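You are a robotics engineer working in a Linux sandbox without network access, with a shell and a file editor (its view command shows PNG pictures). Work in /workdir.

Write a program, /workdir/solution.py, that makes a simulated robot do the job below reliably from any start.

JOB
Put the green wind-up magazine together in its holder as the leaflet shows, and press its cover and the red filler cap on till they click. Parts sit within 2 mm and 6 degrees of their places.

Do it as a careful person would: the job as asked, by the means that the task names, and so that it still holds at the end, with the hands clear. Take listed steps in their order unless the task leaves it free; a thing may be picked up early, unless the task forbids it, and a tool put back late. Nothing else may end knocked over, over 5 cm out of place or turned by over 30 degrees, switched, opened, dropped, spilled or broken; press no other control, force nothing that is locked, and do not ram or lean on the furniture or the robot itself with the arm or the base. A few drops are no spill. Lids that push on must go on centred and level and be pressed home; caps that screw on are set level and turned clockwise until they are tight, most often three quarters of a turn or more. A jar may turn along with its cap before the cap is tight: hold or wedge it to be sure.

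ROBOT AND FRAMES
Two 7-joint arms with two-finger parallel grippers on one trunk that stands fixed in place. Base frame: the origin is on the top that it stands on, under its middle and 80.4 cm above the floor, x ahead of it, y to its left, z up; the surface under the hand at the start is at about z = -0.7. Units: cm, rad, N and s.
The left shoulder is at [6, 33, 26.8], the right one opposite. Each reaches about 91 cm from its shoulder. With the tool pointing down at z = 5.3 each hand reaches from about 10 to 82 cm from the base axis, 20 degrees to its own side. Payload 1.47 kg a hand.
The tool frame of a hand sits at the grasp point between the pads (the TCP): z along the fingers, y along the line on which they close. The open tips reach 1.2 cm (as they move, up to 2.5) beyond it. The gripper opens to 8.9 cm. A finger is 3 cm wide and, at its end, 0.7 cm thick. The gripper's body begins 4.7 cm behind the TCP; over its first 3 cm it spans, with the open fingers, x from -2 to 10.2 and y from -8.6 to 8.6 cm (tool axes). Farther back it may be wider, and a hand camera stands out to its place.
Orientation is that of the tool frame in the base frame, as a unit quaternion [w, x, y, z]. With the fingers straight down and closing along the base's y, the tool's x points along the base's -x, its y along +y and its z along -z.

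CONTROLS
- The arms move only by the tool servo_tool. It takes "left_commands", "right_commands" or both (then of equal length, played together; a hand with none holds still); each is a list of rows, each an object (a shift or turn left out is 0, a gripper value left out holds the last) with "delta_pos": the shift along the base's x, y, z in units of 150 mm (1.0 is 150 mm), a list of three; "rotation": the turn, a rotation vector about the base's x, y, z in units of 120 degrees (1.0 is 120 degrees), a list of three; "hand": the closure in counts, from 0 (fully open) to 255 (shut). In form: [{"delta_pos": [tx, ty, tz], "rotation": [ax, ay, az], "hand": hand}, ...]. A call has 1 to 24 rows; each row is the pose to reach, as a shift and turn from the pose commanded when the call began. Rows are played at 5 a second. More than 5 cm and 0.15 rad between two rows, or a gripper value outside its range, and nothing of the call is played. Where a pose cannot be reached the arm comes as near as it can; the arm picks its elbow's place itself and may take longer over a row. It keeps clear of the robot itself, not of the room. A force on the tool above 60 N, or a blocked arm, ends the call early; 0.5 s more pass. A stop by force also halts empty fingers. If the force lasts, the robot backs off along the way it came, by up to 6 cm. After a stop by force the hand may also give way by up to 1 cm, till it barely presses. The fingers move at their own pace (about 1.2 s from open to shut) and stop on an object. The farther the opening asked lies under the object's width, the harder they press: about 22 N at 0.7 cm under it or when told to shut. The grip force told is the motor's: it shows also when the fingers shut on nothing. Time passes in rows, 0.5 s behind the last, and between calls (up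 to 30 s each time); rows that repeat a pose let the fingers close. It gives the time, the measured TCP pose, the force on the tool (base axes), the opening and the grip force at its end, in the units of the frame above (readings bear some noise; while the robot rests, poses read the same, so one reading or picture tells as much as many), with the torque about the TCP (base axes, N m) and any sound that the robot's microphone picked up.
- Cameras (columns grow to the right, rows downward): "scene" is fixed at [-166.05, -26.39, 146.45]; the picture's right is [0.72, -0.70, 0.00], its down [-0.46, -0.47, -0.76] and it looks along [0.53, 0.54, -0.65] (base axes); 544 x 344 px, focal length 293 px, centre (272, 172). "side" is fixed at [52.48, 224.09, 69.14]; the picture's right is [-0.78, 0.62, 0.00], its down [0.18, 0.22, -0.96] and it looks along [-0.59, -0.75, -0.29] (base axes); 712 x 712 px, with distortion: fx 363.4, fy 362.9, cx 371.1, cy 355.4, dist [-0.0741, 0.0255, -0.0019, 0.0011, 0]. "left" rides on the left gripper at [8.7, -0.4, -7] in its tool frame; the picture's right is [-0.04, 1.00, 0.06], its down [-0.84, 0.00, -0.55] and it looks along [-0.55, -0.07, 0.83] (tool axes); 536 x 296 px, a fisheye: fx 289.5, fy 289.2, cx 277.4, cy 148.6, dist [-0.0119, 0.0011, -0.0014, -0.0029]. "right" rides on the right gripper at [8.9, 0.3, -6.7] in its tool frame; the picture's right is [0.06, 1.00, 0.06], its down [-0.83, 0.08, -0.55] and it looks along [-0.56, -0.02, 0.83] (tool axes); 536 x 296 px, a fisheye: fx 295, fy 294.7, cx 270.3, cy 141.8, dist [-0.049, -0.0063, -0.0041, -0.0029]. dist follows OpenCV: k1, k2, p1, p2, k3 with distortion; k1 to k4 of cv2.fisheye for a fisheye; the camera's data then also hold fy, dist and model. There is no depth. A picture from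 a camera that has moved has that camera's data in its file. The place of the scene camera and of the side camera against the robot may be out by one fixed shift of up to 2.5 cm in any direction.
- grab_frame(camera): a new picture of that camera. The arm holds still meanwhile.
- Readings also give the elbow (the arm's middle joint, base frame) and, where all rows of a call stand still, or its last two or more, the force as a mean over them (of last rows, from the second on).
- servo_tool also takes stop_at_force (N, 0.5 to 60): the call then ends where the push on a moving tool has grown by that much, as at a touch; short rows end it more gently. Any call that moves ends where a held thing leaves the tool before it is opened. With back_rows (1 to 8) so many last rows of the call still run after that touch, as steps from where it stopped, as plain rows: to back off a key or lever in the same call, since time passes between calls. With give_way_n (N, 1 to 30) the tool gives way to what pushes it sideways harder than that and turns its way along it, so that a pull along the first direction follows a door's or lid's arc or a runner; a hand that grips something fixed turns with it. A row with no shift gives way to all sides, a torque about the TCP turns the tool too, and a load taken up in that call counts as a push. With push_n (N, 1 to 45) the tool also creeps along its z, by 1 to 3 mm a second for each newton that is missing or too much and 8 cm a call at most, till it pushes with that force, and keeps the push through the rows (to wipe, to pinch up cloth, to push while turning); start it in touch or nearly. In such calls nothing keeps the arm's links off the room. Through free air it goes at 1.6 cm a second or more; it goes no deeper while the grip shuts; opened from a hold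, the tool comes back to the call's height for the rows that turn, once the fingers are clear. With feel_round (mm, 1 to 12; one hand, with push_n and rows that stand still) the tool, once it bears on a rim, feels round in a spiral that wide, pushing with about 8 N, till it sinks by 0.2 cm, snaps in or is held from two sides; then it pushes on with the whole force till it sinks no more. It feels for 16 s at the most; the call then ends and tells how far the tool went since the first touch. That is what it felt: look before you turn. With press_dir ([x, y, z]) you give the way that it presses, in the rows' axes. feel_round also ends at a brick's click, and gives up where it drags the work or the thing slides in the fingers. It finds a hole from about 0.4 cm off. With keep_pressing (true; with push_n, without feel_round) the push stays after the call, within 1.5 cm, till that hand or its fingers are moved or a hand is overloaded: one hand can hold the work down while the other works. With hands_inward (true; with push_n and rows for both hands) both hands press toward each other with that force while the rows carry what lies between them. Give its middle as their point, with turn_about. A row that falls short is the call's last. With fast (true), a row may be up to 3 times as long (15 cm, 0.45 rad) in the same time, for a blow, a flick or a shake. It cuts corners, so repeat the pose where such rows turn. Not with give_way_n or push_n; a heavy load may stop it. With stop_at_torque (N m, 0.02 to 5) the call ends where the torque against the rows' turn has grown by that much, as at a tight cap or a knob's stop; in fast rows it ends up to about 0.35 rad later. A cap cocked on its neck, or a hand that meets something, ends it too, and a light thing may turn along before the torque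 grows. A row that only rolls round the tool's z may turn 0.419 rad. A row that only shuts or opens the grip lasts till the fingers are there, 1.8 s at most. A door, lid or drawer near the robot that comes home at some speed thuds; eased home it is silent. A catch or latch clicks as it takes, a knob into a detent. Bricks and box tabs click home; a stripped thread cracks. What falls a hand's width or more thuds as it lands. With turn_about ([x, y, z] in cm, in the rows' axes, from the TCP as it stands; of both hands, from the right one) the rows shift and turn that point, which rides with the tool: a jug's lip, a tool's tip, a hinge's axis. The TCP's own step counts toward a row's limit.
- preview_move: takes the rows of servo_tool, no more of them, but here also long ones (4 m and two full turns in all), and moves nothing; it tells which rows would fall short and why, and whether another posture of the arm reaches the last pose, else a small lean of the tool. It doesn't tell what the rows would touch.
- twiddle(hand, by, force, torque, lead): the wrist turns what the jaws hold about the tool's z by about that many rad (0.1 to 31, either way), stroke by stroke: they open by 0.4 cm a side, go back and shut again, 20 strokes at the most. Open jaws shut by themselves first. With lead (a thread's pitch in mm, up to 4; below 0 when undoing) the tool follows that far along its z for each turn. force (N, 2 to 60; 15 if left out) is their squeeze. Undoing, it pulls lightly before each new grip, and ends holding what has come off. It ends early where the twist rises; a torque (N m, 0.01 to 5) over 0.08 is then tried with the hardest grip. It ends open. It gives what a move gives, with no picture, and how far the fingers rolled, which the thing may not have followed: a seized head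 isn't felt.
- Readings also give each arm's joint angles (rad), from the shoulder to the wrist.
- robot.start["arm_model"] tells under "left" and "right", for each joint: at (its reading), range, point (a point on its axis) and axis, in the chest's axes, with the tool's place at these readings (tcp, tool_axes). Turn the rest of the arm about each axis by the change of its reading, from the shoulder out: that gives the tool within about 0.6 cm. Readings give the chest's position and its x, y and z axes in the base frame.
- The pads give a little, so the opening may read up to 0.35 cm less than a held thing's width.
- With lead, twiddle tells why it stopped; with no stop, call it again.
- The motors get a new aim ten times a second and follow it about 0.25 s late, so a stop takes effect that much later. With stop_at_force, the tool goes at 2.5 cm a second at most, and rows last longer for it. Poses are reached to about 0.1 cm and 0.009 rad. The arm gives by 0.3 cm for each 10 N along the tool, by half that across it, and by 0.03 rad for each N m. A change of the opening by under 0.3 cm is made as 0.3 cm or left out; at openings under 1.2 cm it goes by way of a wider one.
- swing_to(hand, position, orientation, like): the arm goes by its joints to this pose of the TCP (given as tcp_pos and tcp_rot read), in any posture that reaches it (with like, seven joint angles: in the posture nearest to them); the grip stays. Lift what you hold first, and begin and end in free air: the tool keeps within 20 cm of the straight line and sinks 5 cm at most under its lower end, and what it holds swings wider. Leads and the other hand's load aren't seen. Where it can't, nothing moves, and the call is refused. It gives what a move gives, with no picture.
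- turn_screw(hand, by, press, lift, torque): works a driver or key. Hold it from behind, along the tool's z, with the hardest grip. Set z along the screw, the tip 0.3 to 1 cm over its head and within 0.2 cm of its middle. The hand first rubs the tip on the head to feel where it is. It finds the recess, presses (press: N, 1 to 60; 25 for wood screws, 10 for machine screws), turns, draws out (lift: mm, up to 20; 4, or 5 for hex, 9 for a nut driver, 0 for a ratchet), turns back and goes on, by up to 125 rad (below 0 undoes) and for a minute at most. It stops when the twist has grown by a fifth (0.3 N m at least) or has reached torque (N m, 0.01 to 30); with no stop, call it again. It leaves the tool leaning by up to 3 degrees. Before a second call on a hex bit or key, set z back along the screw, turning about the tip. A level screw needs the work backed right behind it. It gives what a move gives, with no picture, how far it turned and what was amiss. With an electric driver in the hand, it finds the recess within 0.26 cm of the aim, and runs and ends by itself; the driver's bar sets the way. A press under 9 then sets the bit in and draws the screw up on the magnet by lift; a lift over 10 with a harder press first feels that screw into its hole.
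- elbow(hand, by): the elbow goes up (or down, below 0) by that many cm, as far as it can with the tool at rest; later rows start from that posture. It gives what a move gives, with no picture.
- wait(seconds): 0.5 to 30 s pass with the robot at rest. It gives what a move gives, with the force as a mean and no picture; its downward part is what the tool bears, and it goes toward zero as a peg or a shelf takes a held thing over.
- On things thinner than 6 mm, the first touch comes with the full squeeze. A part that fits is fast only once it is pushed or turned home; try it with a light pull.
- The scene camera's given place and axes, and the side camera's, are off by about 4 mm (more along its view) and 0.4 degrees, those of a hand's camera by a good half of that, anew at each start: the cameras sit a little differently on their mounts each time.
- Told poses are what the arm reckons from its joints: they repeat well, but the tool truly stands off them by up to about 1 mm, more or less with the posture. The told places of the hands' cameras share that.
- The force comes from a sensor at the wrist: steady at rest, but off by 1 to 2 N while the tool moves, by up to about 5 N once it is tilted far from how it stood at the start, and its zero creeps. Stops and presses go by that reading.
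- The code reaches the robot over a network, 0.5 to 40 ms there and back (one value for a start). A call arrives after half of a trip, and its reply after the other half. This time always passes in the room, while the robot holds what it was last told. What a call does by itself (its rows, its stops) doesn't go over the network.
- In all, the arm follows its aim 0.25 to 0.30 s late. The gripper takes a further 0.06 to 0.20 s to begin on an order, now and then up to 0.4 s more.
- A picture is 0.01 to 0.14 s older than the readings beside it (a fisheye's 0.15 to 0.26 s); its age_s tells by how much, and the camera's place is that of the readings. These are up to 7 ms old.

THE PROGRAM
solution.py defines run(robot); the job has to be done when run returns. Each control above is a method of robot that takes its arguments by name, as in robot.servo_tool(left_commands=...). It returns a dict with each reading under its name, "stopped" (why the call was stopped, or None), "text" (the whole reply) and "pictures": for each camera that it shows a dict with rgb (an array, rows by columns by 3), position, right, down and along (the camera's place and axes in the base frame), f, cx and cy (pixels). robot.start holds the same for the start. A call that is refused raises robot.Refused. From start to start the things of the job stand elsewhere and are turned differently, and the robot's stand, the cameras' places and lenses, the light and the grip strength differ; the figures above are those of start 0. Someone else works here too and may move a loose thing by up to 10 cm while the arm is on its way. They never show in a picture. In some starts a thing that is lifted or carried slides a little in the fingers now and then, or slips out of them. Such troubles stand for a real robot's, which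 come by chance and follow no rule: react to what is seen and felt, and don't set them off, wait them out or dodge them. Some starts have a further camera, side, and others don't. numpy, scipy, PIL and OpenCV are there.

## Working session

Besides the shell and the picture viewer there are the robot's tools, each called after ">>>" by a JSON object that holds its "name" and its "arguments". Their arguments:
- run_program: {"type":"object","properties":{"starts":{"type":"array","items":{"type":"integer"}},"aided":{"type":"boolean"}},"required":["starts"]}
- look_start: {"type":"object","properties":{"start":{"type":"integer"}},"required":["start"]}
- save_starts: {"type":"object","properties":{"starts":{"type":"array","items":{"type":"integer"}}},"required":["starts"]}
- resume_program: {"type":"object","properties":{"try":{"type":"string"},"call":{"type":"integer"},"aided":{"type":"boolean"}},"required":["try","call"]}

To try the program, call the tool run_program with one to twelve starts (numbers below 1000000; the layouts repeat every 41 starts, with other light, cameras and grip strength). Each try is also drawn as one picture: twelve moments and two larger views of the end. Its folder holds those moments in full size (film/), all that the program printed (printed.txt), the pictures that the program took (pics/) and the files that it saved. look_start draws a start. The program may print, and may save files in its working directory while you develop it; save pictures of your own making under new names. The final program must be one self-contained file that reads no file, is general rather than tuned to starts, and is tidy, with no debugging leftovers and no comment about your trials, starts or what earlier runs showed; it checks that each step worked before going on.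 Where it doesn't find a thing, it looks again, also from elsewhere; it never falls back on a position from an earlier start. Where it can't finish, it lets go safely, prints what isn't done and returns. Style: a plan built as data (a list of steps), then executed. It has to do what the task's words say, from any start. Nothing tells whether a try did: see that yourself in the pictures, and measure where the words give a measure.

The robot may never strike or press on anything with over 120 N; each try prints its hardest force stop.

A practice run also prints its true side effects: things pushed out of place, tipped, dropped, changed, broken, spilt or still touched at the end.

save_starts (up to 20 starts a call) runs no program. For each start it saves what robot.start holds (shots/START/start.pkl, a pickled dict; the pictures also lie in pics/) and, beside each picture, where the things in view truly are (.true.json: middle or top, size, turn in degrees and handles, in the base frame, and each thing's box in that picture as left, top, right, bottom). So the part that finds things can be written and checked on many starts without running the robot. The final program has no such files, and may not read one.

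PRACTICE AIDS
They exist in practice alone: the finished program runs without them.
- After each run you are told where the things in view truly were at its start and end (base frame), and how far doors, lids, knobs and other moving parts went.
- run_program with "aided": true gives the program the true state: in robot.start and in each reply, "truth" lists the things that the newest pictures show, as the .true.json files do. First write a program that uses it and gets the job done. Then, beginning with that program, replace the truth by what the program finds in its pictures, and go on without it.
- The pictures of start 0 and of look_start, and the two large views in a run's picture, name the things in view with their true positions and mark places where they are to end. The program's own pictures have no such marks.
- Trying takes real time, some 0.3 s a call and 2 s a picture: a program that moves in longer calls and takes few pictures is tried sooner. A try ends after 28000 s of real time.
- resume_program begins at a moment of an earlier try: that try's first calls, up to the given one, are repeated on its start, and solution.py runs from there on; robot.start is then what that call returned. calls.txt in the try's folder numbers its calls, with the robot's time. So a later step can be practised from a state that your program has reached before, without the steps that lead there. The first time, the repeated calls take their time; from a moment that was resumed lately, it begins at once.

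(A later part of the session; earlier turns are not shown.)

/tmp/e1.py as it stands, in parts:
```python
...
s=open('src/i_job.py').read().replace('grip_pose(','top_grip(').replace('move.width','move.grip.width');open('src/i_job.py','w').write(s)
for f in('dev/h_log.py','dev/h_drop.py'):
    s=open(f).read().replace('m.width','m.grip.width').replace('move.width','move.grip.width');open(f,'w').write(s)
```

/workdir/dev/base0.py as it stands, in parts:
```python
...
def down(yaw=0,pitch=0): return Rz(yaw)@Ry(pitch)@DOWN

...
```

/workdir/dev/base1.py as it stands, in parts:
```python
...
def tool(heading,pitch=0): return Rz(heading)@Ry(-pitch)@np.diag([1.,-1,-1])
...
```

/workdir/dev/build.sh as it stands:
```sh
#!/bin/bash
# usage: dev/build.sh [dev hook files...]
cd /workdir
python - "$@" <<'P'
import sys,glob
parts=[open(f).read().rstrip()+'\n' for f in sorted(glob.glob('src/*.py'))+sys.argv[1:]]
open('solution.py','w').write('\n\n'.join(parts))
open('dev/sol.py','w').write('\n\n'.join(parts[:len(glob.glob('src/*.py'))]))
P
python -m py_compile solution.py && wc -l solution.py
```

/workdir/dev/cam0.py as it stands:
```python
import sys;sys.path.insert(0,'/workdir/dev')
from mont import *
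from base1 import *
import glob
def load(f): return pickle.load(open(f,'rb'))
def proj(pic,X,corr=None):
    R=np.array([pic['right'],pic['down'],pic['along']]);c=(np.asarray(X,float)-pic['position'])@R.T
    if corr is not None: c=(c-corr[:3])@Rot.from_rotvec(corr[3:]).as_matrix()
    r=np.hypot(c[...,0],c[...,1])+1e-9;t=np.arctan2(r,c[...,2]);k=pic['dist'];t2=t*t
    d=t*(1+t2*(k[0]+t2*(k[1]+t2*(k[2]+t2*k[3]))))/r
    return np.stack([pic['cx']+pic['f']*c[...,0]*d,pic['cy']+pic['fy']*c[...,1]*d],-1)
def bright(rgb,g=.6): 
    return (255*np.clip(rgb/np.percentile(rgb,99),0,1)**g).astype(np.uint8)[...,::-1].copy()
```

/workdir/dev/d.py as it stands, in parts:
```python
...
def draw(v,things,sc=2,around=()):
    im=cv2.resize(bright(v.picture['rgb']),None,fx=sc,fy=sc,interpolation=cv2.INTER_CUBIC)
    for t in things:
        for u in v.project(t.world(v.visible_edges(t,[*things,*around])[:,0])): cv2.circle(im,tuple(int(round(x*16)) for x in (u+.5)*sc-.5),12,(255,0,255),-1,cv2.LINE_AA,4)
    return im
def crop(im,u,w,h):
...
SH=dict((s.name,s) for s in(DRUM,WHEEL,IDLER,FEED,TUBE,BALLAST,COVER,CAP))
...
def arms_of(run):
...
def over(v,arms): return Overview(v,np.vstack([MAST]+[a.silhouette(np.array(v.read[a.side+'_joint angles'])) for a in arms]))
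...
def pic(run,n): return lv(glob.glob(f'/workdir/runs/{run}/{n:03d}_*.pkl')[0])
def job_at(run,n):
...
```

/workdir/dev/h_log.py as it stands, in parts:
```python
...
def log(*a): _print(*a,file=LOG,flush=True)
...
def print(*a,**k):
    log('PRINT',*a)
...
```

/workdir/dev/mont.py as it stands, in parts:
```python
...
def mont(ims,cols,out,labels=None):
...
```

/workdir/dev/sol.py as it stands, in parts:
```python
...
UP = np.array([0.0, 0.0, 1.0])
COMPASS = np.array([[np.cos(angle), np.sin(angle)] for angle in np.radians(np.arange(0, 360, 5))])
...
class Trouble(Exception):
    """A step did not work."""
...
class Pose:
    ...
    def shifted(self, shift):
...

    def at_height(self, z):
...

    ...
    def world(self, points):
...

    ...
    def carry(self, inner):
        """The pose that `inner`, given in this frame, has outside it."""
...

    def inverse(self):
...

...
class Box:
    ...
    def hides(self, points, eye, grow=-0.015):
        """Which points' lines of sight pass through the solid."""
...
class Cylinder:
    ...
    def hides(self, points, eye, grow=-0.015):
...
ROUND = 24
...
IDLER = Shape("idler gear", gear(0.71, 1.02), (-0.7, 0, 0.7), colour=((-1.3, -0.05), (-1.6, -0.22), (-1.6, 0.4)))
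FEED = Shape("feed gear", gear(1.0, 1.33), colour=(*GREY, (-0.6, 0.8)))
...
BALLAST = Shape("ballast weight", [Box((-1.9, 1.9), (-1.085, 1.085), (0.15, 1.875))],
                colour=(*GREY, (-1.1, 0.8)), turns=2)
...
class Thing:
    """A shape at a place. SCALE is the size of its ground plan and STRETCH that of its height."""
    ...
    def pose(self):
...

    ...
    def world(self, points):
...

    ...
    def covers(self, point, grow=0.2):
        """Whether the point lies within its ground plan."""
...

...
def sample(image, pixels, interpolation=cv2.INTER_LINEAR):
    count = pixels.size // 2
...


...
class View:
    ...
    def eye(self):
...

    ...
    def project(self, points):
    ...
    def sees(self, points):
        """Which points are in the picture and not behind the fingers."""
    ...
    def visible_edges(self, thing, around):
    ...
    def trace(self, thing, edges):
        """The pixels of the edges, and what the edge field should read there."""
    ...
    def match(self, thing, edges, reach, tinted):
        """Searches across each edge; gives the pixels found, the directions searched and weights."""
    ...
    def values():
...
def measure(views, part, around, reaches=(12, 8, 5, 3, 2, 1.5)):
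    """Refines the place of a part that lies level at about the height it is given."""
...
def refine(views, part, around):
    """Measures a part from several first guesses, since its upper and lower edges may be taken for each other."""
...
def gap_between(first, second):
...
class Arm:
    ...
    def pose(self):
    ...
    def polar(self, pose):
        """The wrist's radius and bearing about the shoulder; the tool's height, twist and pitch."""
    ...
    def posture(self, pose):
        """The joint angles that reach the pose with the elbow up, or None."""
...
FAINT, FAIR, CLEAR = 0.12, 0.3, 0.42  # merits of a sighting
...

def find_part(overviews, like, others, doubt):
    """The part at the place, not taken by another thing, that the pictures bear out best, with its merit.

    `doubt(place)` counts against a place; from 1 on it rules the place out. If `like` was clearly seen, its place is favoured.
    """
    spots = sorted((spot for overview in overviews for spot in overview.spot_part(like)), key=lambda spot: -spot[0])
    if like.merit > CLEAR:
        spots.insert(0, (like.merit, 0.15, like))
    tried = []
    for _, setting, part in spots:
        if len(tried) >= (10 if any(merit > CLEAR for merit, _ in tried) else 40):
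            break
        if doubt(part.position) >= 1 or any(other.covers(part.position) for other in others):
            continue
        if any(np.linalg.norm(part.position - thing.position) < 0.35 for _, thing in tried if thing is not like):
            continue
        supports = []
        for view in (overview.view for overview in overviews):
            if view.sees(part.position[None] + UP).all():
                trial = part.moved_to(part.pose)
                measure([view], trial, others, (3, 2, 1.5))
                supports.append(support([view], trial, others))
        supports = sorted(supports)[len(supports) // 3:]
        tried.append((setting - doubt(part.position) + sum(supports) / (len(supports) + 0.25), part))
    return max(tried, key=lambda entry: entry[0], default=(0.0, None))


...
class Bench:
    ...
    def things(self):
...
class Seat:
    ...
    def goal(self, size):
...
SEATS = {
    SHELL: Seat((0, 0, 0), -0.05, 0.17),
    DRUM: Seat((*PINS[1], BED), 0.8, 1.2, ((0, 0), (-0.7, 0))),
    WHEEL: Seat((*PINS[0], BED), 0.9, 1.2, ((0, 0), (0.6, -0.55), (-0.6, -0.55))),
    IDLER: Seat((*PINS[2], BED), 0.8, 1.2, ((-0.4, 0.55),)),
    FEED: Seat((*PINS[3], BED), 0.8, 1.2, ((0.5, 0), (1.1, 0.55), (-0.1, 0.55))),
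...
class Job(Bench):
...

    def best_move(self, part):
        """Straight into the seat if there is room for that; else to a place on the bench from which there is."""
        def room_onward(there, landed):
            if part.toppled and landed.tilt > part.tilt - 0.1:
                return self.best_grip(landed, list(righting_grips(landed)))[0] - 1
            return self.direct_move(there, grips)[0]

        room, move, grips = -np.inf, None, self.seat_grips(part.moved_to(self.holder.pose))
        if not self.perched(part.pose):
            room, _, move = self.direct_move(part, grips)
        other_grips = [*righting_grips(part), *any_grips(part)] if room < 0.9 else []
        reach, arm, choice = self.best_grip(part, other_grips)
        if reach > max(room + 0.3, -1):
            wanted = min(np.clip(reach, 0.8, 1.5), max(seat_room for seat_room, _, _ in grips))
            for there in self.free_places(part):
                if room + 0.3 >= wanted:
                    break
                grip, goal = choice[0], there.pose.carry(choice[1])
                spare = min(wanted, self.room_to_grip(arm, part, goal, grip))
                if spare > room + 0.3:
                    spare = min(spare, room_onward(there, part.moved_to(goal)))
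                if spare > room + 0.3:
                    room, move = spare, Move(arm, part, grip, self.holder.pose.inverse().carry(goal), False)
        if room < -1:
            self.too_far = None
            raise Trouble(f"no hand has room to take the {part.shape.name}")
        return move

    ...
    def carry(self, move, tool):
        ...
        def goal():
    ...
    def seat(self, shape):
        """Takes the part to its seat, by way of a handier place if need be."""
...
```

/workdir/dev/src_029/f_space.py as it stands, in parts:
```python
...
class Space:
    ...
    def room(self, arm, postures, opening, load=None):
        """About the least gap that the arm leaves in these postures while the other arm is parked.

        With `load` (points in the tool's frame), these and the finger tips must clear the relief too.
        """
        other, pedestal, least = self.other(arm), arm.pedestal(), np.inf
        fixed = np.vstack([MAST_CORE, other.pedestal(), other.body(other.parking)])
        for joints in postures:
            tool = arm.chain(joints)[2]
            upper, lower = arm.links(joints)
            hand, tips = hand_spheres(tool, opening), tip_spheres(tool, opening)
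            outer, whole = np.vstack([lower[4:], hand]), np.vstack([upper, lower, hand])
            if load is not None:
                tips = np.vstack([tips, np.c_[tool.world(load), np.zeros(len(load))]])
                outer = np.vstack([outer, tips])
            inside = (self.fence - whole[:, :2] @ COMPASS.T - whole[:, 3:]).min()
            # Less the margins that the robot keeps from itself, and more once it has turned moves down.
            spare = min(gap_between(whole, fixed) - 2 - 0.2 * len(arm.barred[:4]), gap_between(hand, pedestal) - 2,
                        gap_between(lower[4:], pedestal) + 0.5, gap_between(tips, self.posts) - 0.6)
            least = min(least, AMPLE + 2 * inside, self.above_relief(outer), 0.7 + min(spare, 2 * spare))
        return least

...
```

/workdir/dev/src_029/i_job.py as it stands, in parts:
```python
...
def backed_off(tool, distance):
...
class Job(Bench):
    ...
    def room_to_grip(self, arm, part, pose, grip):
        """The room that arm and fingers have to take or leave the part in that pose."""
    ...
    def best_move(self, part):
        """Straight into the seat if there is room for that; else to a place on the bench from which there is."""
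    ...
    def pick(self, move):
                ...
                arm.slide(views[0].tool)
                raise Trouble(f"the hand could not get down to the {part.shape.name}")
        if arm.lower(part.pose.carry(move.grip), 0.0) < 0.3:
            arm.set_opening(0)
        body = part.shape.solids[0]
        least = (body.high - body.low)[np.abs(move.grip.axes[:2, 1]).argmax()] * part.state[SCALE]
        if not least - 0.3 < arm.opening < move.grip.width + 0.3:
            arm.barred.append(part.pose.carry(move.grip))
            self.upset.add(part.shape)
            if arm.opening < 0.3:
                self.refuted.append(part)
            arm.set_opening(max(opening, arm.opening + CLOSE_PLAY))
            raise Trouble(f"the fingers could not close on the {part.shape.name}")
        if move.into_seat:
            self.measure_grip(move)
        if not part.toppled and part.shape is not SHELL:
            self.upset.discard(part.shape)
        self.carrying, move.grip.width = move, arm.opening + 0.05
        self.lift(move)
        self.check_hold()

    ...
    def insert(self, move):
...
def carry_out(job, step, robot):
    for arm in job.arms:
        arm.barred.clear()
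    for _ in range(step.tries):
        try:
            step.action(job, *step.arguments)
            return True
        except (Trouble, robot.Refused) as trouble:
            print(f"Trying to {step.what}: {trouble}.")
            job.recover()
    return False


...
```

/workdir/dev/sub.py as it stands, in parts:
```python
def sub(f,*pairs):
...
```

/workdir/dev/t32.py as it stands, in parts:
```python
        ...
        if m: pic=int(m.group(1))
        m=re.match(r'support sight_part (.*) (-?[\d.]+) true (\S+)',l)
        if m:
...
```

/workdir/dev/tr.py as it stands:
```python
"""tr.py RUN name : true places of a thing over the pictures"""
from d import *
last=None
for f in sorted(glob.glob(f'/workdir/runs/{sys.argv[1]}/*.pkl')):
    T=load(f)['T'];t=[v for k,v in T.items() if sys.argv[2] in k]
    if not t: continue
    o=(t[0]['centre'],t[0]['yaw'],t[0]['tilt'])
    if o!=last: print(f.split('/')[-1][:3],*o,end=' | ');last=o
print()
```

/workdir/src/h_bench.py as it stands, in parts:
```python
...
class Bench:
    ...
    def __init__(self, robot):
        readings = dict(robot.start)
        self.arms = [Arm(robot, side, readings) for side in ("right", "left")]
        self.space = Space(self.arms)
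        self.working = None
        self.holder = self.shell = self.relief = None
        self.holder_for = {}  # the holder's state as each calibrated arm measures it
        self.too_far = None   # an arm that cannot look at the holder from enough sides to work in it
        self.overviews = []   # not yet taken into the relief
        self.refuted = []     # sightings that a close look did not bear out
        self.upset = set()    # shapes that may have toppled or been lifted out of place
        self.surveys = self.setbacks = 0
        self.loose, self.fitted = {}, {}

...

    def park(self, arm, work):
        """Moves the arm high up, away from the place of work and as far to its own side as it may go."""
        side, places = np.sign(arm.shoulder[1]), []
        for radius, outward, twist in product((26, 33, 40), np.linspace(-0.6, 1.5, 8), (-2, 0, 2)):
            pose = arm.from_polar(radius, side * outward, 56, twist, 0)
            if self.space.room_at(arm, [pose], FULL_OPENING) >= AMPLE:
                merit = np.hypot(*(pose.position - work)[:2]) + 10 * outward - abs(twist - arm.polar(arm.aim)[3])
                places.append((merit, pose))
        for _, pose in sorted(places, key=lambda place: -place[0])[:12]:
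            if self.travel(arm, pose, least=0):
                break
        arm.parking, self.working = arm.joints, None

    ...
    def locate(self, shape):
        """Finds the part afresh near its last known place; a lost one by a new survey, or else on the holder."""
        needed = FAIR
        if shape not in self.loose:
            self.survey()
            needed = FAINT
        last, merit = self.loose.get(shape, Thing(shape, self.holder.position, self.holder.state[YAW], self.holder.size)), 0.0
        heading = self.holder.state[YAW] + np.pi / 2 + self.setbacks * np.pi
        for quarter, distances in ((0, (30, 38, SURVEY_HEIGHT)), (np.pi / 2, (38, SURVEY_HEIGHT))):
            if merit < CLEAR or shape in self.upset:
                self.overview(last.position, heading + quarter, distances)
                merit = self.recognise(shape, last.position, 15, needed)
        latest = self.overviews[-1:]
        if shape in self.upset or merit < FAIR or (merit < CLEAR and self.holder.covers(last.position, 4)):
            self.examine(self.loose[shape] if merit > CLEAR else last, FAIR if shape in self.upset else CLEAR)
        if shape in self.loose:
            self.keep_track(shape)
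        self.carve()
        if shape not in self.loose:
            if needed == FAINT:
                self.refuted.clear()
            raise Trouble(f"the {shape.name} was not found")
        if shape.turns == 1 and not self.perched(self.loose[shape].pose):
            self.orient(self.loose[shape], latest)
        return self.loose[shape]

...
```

```bash
cd /workdir && sed -n '/===== seat the ballast/,/===== lay/p' runs/030_start1008/log.txt | awk '/ pic /{p=substr($3,1,3);next} /^(find_part ballast|best_lie|best_move|PRINT|lower pick|support sight)/{print (p?"@"p" ":"") $0;p=""}' | sed -E 's/ \([0-9.]+s\)//; s/PRINT [^:]*:/!/; s/ballast weight ?//; s/support sight_part/s/; s/find_part/f/; s/best_move/mv/; s/ xy.*//; s/true //' | tr '\n' '|' | cut -c1-2000; echo; grep "find_part ballast" runs/030_start1008/log.txt | head -8 | cut -c25-80 | tr '\n' '|'; cd dev; python tr.py 030_start1008 ballast | cut -c1-200
```

```text
@055 f [0.13] -18.88,4.55,-0.01 yaw 83|@056 f [0.16] -18.88,4.55,-0.01 yaw 83|best_lie 2v 0.59 d0 tilt 0 z 0.0 -18.85,14.66,-0.01 yaw 80|mv right seat=False room 1.4 pitch -0.48 |@057 s 0.26 -19.35,14.57,0.03 yaw 76|@058 s 0.32 -19.67,14.52,0.03 yaw 75|lower pick -0.01|! the fingers could not close on the .|@059 f [0.32] -19.72,8.87,0.03 yaw 83|@060 f [0.41] -19.69,8.28,0.03 yaw 83|best_lie 2v 0.55 d0 tilt 0 z -0.0 -19.90,14.44,0.03 yaw 82|mv right seat=False room 0.9 pitch -0.48 |@061 s 0.32 -21.00,11.60,0.03 yaw -14|@062 s 0.15 -21.03,11.60,0.02 yaw -14|lower pick 0.03|! the fingers could not close on the .|@063 f [0.31] -21.42,3.98,0.03 yaw 83|@064 f [0.34] -20.69,8.79,0.03 yaw 83|best_lie 2v 0.48 d1 tilt 0 z -0.0 -20.77,10.93,0.03 yaw 83|mv right seat=False room 1.0 pitch 0.88 RIGHTING|@065 s 0.27 -21.51,14.43,-0.07 yaw 84|@066 s 0.17 -21.72,14.40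,-0.07 yaw 83|lower pick -0.03|! the fingers could not close on the .|@067 f [0.27] -23.07,11.38,0.03 yaw -7|@068 f [0.30] -23.07,11.38,0.03 yaw -7|best_lie 2v 0.54 d0 tilt 90 z 0.0 -22.09,14.58,-0.07 yaw 85|best_lie 2v 0.54 d0 tilt 90 z 0.0 -22.09,14.58,-0.07 yaw 85|mv right seat=False room 0.4 pitch -0.61 RIGHTING|@069 s 0.11 -22.74,8.15,-0.07 yaw -86|! the is not where it was seen.|@070 f [0.37] -22.32,8.93,0.03 yaw 83|@071 f [0.41] -22.29,8.92,0.03 yaw 83|best_lie 2v 0.57 d4 tilt 0 z -0.0 -23.06,3.75,0.03 yaw -89|mv right seat=False room 2.0 pitch -0.48 |@072 s 0.32 -22.80,4.23,0.03 yaw 86|@073 s 0.21 -22.80,4.22,0.02 yaw 86|lower pick 0.08|! the fingers could not close on the .|@074 f [0.35] -36.50,0.79,0.03 yaw -16|@075 f [0.36] -35.10,-1.01,0.03 yaw -16|@077 best_lie 4v 0.34 d1 tilt 0 z 0.0 -24.04,4.54,0.02 yaw -79|best_lie 4v 0.34 d1 tilt 0 z 0.0 -24.04,4.54,0.02 yaw -79|! no hand has room to take the .|@078 f [0.22] -32.63,-11.84,0.03 yaw -34|@079 f [0.23] -32.90,-11.68,0.03 yaw -43|best_lie 2v 0.32 d12 tilt 90 z -0.0 -32.63,-12.77,-0.07 yaw 21|best_lie 2v 0.32 d12 tilt 90 z -0.0 -32.63,-12.77,-0.07 yaw 21|! th

 [0.36] true -18.91,14.65,-0.45 yaw 83 (2.7s)| [0.18] true -18.90,8.53,0.02 yaw -88 (0.3s)| [-0.07] true -18.59,20.81,-0.02 yaw -88 (0.2s)| [0.15] true -19.01,8.38,-0.02 yaw 83 (0.3s)| [0.18] true -18.19,4.26,-0.01 yaw 73 (0.3s)| [0.18] true -18.75,8.59,-0.01 yaw 83 (0.3s)| [0.13] true -18.88,4.55,-0.01 yaw 83 (0.3s)| [0.16] true -18.88,4.55,-0.01 yaw 83 (0.5s)|001 [21.4, 33.4, 0.3] -7.0 0 | 092 [28.3, 29.9, 0.3] -84.0 0 | 095 [28.4, 29.8, 0.3] -84.0 0 | 096 [16.1, 2.4, 4.5] -84.0 0 | 097 [20.1, 2.8, 1.5] -84.0 0 | 105 [20.1, 2.7, 1.5] -85.0 0 | 
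```

```bash
cd /workdir/dev && cat > t58.py <<'E'
from d import *
run='030_start1008';ims=[];L=[]
for n in list(range(1,13))+list(range(80,91)):
    v=pic(run,n);p=np.array([[21.4,33.4,0.3]])
    if v.sees(p).all() and v.eye[2]>24: ims.append(cv2.resize(crop(bright(v.picture['rgb']),v.project(p)[0],132,74),(268,148)));L.append(v.f[-14:-4])
print(L)
mont(ims[:8]+[cv2.resize(draw(pic(run,n),[pic(run,n).things['ballast weight']],1),(268,148)) for n in(55,57,58,72)],4,'/workdir/dev/c.png',L[:8]+['55','57','58','72'])
E
OMP_NUM_THREADS=1 python t58.py; sed -n '/pic 079/,/===== lay/p' ../runs/030_start1008/log.txt | grep "find_part ballast" | cut -c25-80 | tr '\n' '|'
```

```text
['/001_first', '8/003_over', '8/004_over', '8/005_over', '8/006_over', '08/007_cal', '080_weight', '083_weight', '084_weight', '085_weight', '086_weight', '087_weight', '088_weight', '089_weight']
 [0.23] true -32.90,-11.68,0.03 yaw -43 (0.6s)| [0.46] true -0.06,0.13,0.03 yaw 1 (1.8s)| [0.73] true -0.06,0.13,0.03 yaw 1 (0.3s)| [0.67] true -0.06,0.13,0.03 yaw 1 (0.6s)| [0.68] true -0.08,0.21,-0.01 yaw 0 (0.3s)|
```

View /workdir/dev/c.png

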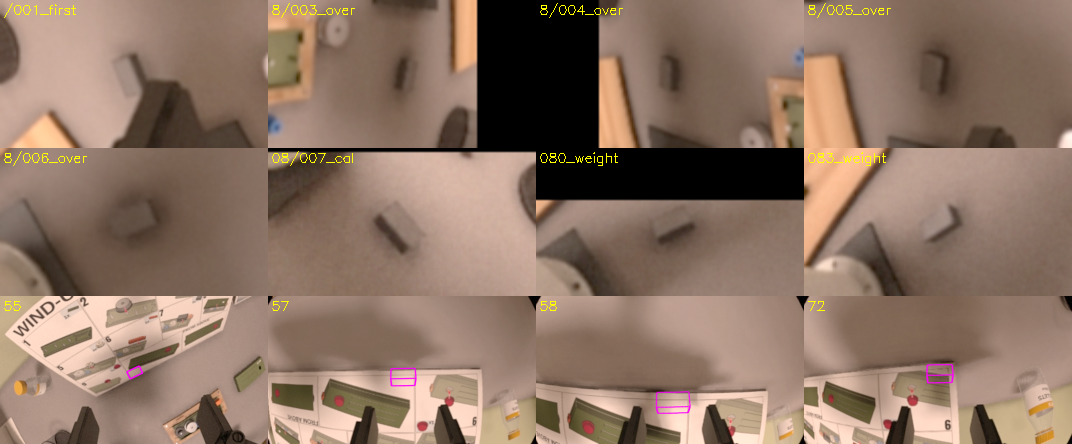

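```bash
cd /workdir/dev; cat > t59.py <<'E'
from d import *
import re
from multiprocessing import Pool
def two(views,thing,around):
    out=[]
    for view in views:
        e=view.visible_edges(thing,around)
        if len(e)<6: continue
        p,a=view.trace(thing,e);v=(sample(view.field,p)*a).sum(1)
        cross=a@(v@a)<0
        out.append((v.sum()/(len(v)+5),v[cross].sum()/(cross.sum()+1e-9),cross.mean()))
    return np.mean(out,0) if out else np.zeros(3)
def one(run):
    L=open(run+'/log.txt').read().splitlines();R=[];k=0
    for l in L:
        m=re.search(r' pic (\d+)_',l)
        if m: n=int(m[1])
        if l.startswith('best_move'): k=0
        m=re.match(r'support sight_part (.*) ([-0-9.]+) true ([-0-9.,]+)',l)
        if m and m[1] in SH:
            k+=1
            if k>1: continue
            err=np.linalg.norm([float(x) for x in m[3].split(',')][:2]);name=run.split('/')[-1]
            v=pic(name,n);p=v.things[m[1]];ar=[t for t in v.things.values() if t is not p]
            measure([v],p,ar);refine([v],p,ar)
            R.append((name,n,m[1],err,*two([v],p,ar)))
    return R
if __name__=='__main__':
    runs=[r for k in(20,23,24,25,26,30) for r in sorted(glob.glob('/workdir/runs/%03d_*'%k))]
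    R=sum(Pool(2).map(one,runs),[]);pickle.dump(R,open('t59.p','wb'))
    for n in SH:
        T=np.array([r[4:] for r in R if r[2]==n and r[3]<.8]);print(n,len(T),'sup',np.percentile(T[:,0],[0,5,50]),'weak',np.percentile(T[:,1],[0,2,5,50]),'ratio',np.percentile(T[:,1]/T[:,0],[0,5]),'share %.2f'%T[:,2].min())
    for r in R:
        if r[3]>=.8 and r[4]>.12: print(r[0][4:],r[1],r[2][:7],'%.0f'%r[3],np.array(r[4:]))
E
OMP_NUM_THREADS=1 OPENBLAS_NUM_THREADS=1 python t59.py
```

```text
spring drum 112 sup [0.23 0.4  0.57] weak [0.25 0.3  0.33 0.53] ratio [0.68 0.78] share 0.25
winding wheel 86 sup [0.3  0.39 0.6 ] weak [0.29 0.31 0.34 0.57] ratio [0.75 0.86] share 0.18
idler gear 114 sup [0.42 0.48 0.64] weak [0.37 0.44 0.48 0.67] ratio [0.82 0.91] share 0.23
feed gear 75 sup [0.36 0.47 0.56] weak [0.31 0.36 0.4  0.55] ratio [0.76 0.81] share 0.27
orange feed tube 163 sup [0.35 0.49 0.77] weak [0.21 0.28 0.38 0.68] ratio [0.38 0.6 ] share 0.15
ballast weight 81 sup [0.33 0.45 0.65] weak [-0.01  0.29  0.37  0.62] ratio [-0.02  0.74] share 0.28
green magazine cover 81 sup [0.37 0.44 0.68] weak [0.38 0.43 0.59 0.84] ratio [0.82 0.99] share 0.07
red filler cap 77 sup [0.3  0.39 0.67] weak [0.25 0.32 0.35 0.68] ratio [0.68 0.89] share 0.41
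start136 89 ballast 19 [ 0.45 -0.17  0.28]
start204 94 idler g 1 [0.15 0.1  0.49]
start290 76 ballast 16 [0.49 0.55 0.4 ]
start290 91 ballast 1 [0.38 0.24 0.6 ]
start290 125 ballast 1 [0.39 0.08 0.22]
start1008 57 ballast 24 [0.26 0.31 0.4 ]
start1008 61 ballast 24 [0.32 0.26 0.37]
start1008 65 ballast 26 [0.27 0.28 0.4 ]
start1008 72 ballast 23 [0.32 0.13 0.4 ]
```

```bash
cd /workdir/dev; cat > t60.py <<'E'
from d import *
import re
from multiprocessing import Pool
def ring(o,p,gap):
    h=max(p.shape.solids[:2],key=lambda s:s.high[0]-s.low[0]).high[:2]+gap
    c=COMPASS*h if p.shape.turns==ROUND else COMPASS/abs(COMPASS).max(1,keepdims=True)*h
    pts=p.world(np.c_[c,np.zeros(len(c))]);ok=o.view.sees(pts)&~p.hides(pts,o.view.eye,.6)
    return sample(o.bare,o.view.project(pts))*ok,ok
def one(run):
    L=open(run+'/log.txt').read().splitlines();R=[];name=run.split('/')[-1];A=arms_of(name);P=[];last={}
    for i,l in enumerate(L):
        m=re.search(r' pic (\d+)_',l)
        if m: P.append(int(m[1]))
        m=re.match(r'(?:find_part (ballast weight) \[([-0-9.]+)\]) true ([-0-9.,]+) yaw ([-0-9]+)',l)
        if m and float(m[2])>.2:
            e=np.array([float(x) for x in m[3].split(',')]);v=pic(name,P[-1]);T=v.T[m[1]]
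            if T['tilt']>5: continue
            h=v.things['holder'];p=Thing(BALLAST,np.r_[T['centre'][:2],T['foot_top_z'][0]]-e,np.radians(T['yaw']-float(m[4])),h.size)
            V=[]
            for n in P[::-1][:8]:
                w=pic(name,n)
                if w.eye[2]<26 or 'cal' in w.f: break
                V.append(w)
            if not V: continue
            rs=[ring(over(w,A),p,1.5) for w in V];b=np.sum([r[0] for r in rs],0);k=np.sum([r[1] for r in rs],0)
            if k.any(): R.append((name,P[-1],float(m[2]),np.hypot(*e[:2]),len(V),(b[k>0]>0).mean(),b.sum()/k.sum()))
    return R
if __name__=='__main__':
    runs=[r for k in(18,20,24,25,26,30) for r in sorted(glob.glob('/workdir/runs/%03d_*'%k))]
    R=sum(Pool(2).map(one,runs),[]);pickle.dump(R,open('t60.p','wb'))
    T=np.array([r[2:] for r in R if r[3]<1]);F=np.array([r[2:] for r in R if r[3]>2])
    print('true',len(T),'merit',np.percentile(T[:,0],[0,2,5,50]),'any',np.percentile(T[:,3],[0,2,5,10,50]),'mean',np.percentile(T[:,4],[0,2,5,10,50]))
    print('false',len(F),'merit',np.percentile(F[:,0],[50,90,100]),'any',np.percentile(F[:,3],[10,50,75,90,100]),'mean',np.percentile(F[:,4],[10,50,75,90,100]))
    print('survey false:',[(r[0][9:],r[2],round(r[5],2)) for r in R if r[3]>2 and r[4]>4])
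    print('true low:',sorted({(r[0][9:],round(r[5],1)) for r in R if r[3]<1 and r[5]<.75}))
E
OMP_NUM_THREADS=1 OPENBLAS_NUM_THREADS=1 python t60.py | sed 's/np.float64//g'
```

```text
true 281 merit [0.23 0.28 0.32 0.57] any [0.   0.38 0.54 0.64 0.99] mean [0.   0.35 0.5  0.55 0.93]
false 27 merit [0.32 0.42 0.73] any [0.33 0.51 0.56 0.72 1.  ] mean [0.33 0.48 0.56 0.69 1.  ]
survey false: [('48', 0.43, (0.57)), ('48', 0.25, (0.56)), ('48', 0.31, (0.71)), ('75', 0.31, (0.58)), ('135', 0.27, (0.54)), ('135', 0.35, (0.51)), ('136', 0.31, (0.53)), ('136', 0.33, (0.53)), ('1008', 0.36, (0.39))]
true low: [('139', (0.7)), ('291', (0.7)), ('293', (0.5)), ('293', (0.6)), ('293', (0.7)), ('302', (0.6)), ('303', (0.3)), ('303', (0.4)), ('303', (0.5)), ('304', (0.4)), ('307', (0.6)), ('309', (0.5)), ('311', (0.6)), ('311', (0.7)), ('316', (0.0)), ('316', (0.4)), ('316', (0.6)), ('316', (0.7)), ('317', (0.5)), ('318', (0.7)), ('70', (0.5)), ('70', (0.6)), ('70', (0.7)), ('76', (0.7))]
```

```bash
cd /workdir/dev; n=$(grep -B6 "no way to carry" ../runs/030_start1005/log.txt | grep -o "pic [0-9]*" | tail -1 | cut -c5-); cat > t61.py <<E
from d import *
n=int("$n",10);j=job_at('030_start1005',n);a=j.working;v=pic('030_start1005',n);p=j.loose[IDLER]
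g=p.pose.inverse().carry(v.tool);seat=j.holder.pose.carry(SEATS[IDLER].goal(p.size));o=seat.at_height(j.carry_level).carry(g)
print('now',a.polar(a.aim),a.joints,a.model['range'][6])
for t in [seat.carry(g),seat.carry(g).shifted(3*UP)]+[o.shifted(o.axes@s) for s in((-4,0,0),(-2,0,0),(0,0,0))]: print(t.position,a.polar(t),a.posture(t))
E
OMP_NUM_THREADS=1 python t61.py
```

```text
now [57.26  0.73  3.07  0.44 -0.12] [ 0.7   0.59  0.03  1.8  -0.09  0.86 -0.38] [-3.05  3.05]
[29.72  2.4   4.23] [43.04  0.91  4.23 -1.36 -0.12] [0.94 0.21 0.   2.39 0.22 0.57 1.21]
[29.72  2.4   7.23] [43.04  0.91  7.23 -1.36 -0.12] [0.94 0.13 0.   2.38 0.2  0.66 1.23]
[26.15  4.13  7.7 ] [42.4   1.    7.7  -1.46 -0.12] [1.03 0.11 0.   2.4  0.2  0.65 1.32]
[27.94  3.26  7.46] [42.68  0.96  7.46 -1.41 -0.12] [0.98 0.12 0.   2.39 0.2  0.65 1.28]
[29.72  2.4   7.22] [43.04  0.91  7.22 -1.36 -0.12] [0.94 0.13 0.   2.38 0.2  0.66 1.23]
```

```bash
cd /workdir && python - <<'E'
import sys;sys.path.insert(0,'dev')
from sub import sub
sub('src/f_space.py','''            # Less the margins that the robot keeps from itself, and more once it has turned moves down.
            spare = min(gap_between(whole, fixed) - 2 - 0.2 * len(arm.barred[:4]), gap_between(hand, pedestal) - 2,
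''','''            # Less the margins that the robot keeps from itself, and more where it has turned moves down.
            refusals = max(len(arm.barred[:4]), sum(np.linalg.norm(pose.position - tool.position) < 12 for pose in arm.barred))
            spare = min(gap_between(whole, fixed) - 2 - 0.2 * refusals, gap_between(hand, pedestal) - 2,
''')
sub('src/i_job.py','''            self.too_far = None
            raise Trouble(f"no hand''','''            self.too_far = None
            self.lift_bars()
            raise Trouble(f"no hand''',
'''    for arm in job.arms:
        arm.barred.clear()
''','''    job.lift_bars()
''',
'''            self.upset.add(part.shape)
            if arm.opening < 0.3:
                self.refuted.append(part)
''','''            if arm.opening < 0.3:
                self.refuted.append(part)
            else:
                self.upset.add(part.shape)
            if part.shape not in self.upset:
                del self.loose[part.shape]
''')
sub('src/h_bench.py','''    def park(self, arm, work):''','''    def lift_bars(self):
        """Lets the arms try those poses again that they have failed to reach."""
        for arm in self.arms:
            arm.barred.clear()

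    def park(self, arm, work):''',
'''        if shape in self.upset or merit < FAIR or (merit < CLEAR and self.holder.covers(last.position, 4)):
''','''        likely = last.merit > CLEAR or needed == FAINT  # else a new survey is worth more than a closer look
        if shape in self.upset or (merit < FAIR and likely) or (merit < CLEAR and self.holder.covers(last.position, 4)):
''')
E
dev/build.sh dev/h_log.py; grep -A1 "^lower pick" runs/030_start1008/log.txt | grep -o " w [0-9.]* " | tr -d '\n'; echo; cd dev; n=$(sed -n '/===== seat the feed gear/,$p' ../runs/030_start1003/log.txt | grep -m1 -B8 best_move | grep -o "pic [0-9]*" | tail -1 | cut -c5-); cat > t62.py <<E
from d import *
j=job_at('030_start1003',int("$n",10));p=j.loose[FEED]
for k in range(5):
    m=j.best_move(p);t=m.part.pose.carry(backed_off(m.grip,9));print(k,m.arm.side,m.into_seat,'%.2f'%j.room_to_grip(m.arm,m.part,m.part.pose,m.grip),'pitch %.2f'%t.axes[2,0])
    m.arm.barred+=[t]*(4 if k==0 else 2)
E
OMP_NUM_THREADS=1 python t62.py
```

```text
2075 solution.py
 w 2.96  w 1.51  w 1.33  w 1.8  w 1.09  w 0.0  w 0.0  w 0.0  w 0.0  w 2.01  w 3.49  w 5.29  w 1.68  w 1.72 
0 left True 2.07 pitch 0.00
1 left True 1.24 pitch 0.00
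2 right False 2.55 pitch -0.25
3 right False 2.71 pitch -0.25
4 right False 2.53 pitch -0.25
```

```bash
cd /workdir && dev/build.sh && rm -rf dev/src_031 && cp -r src dev/src_031
```

```text
2005 solution.py
```

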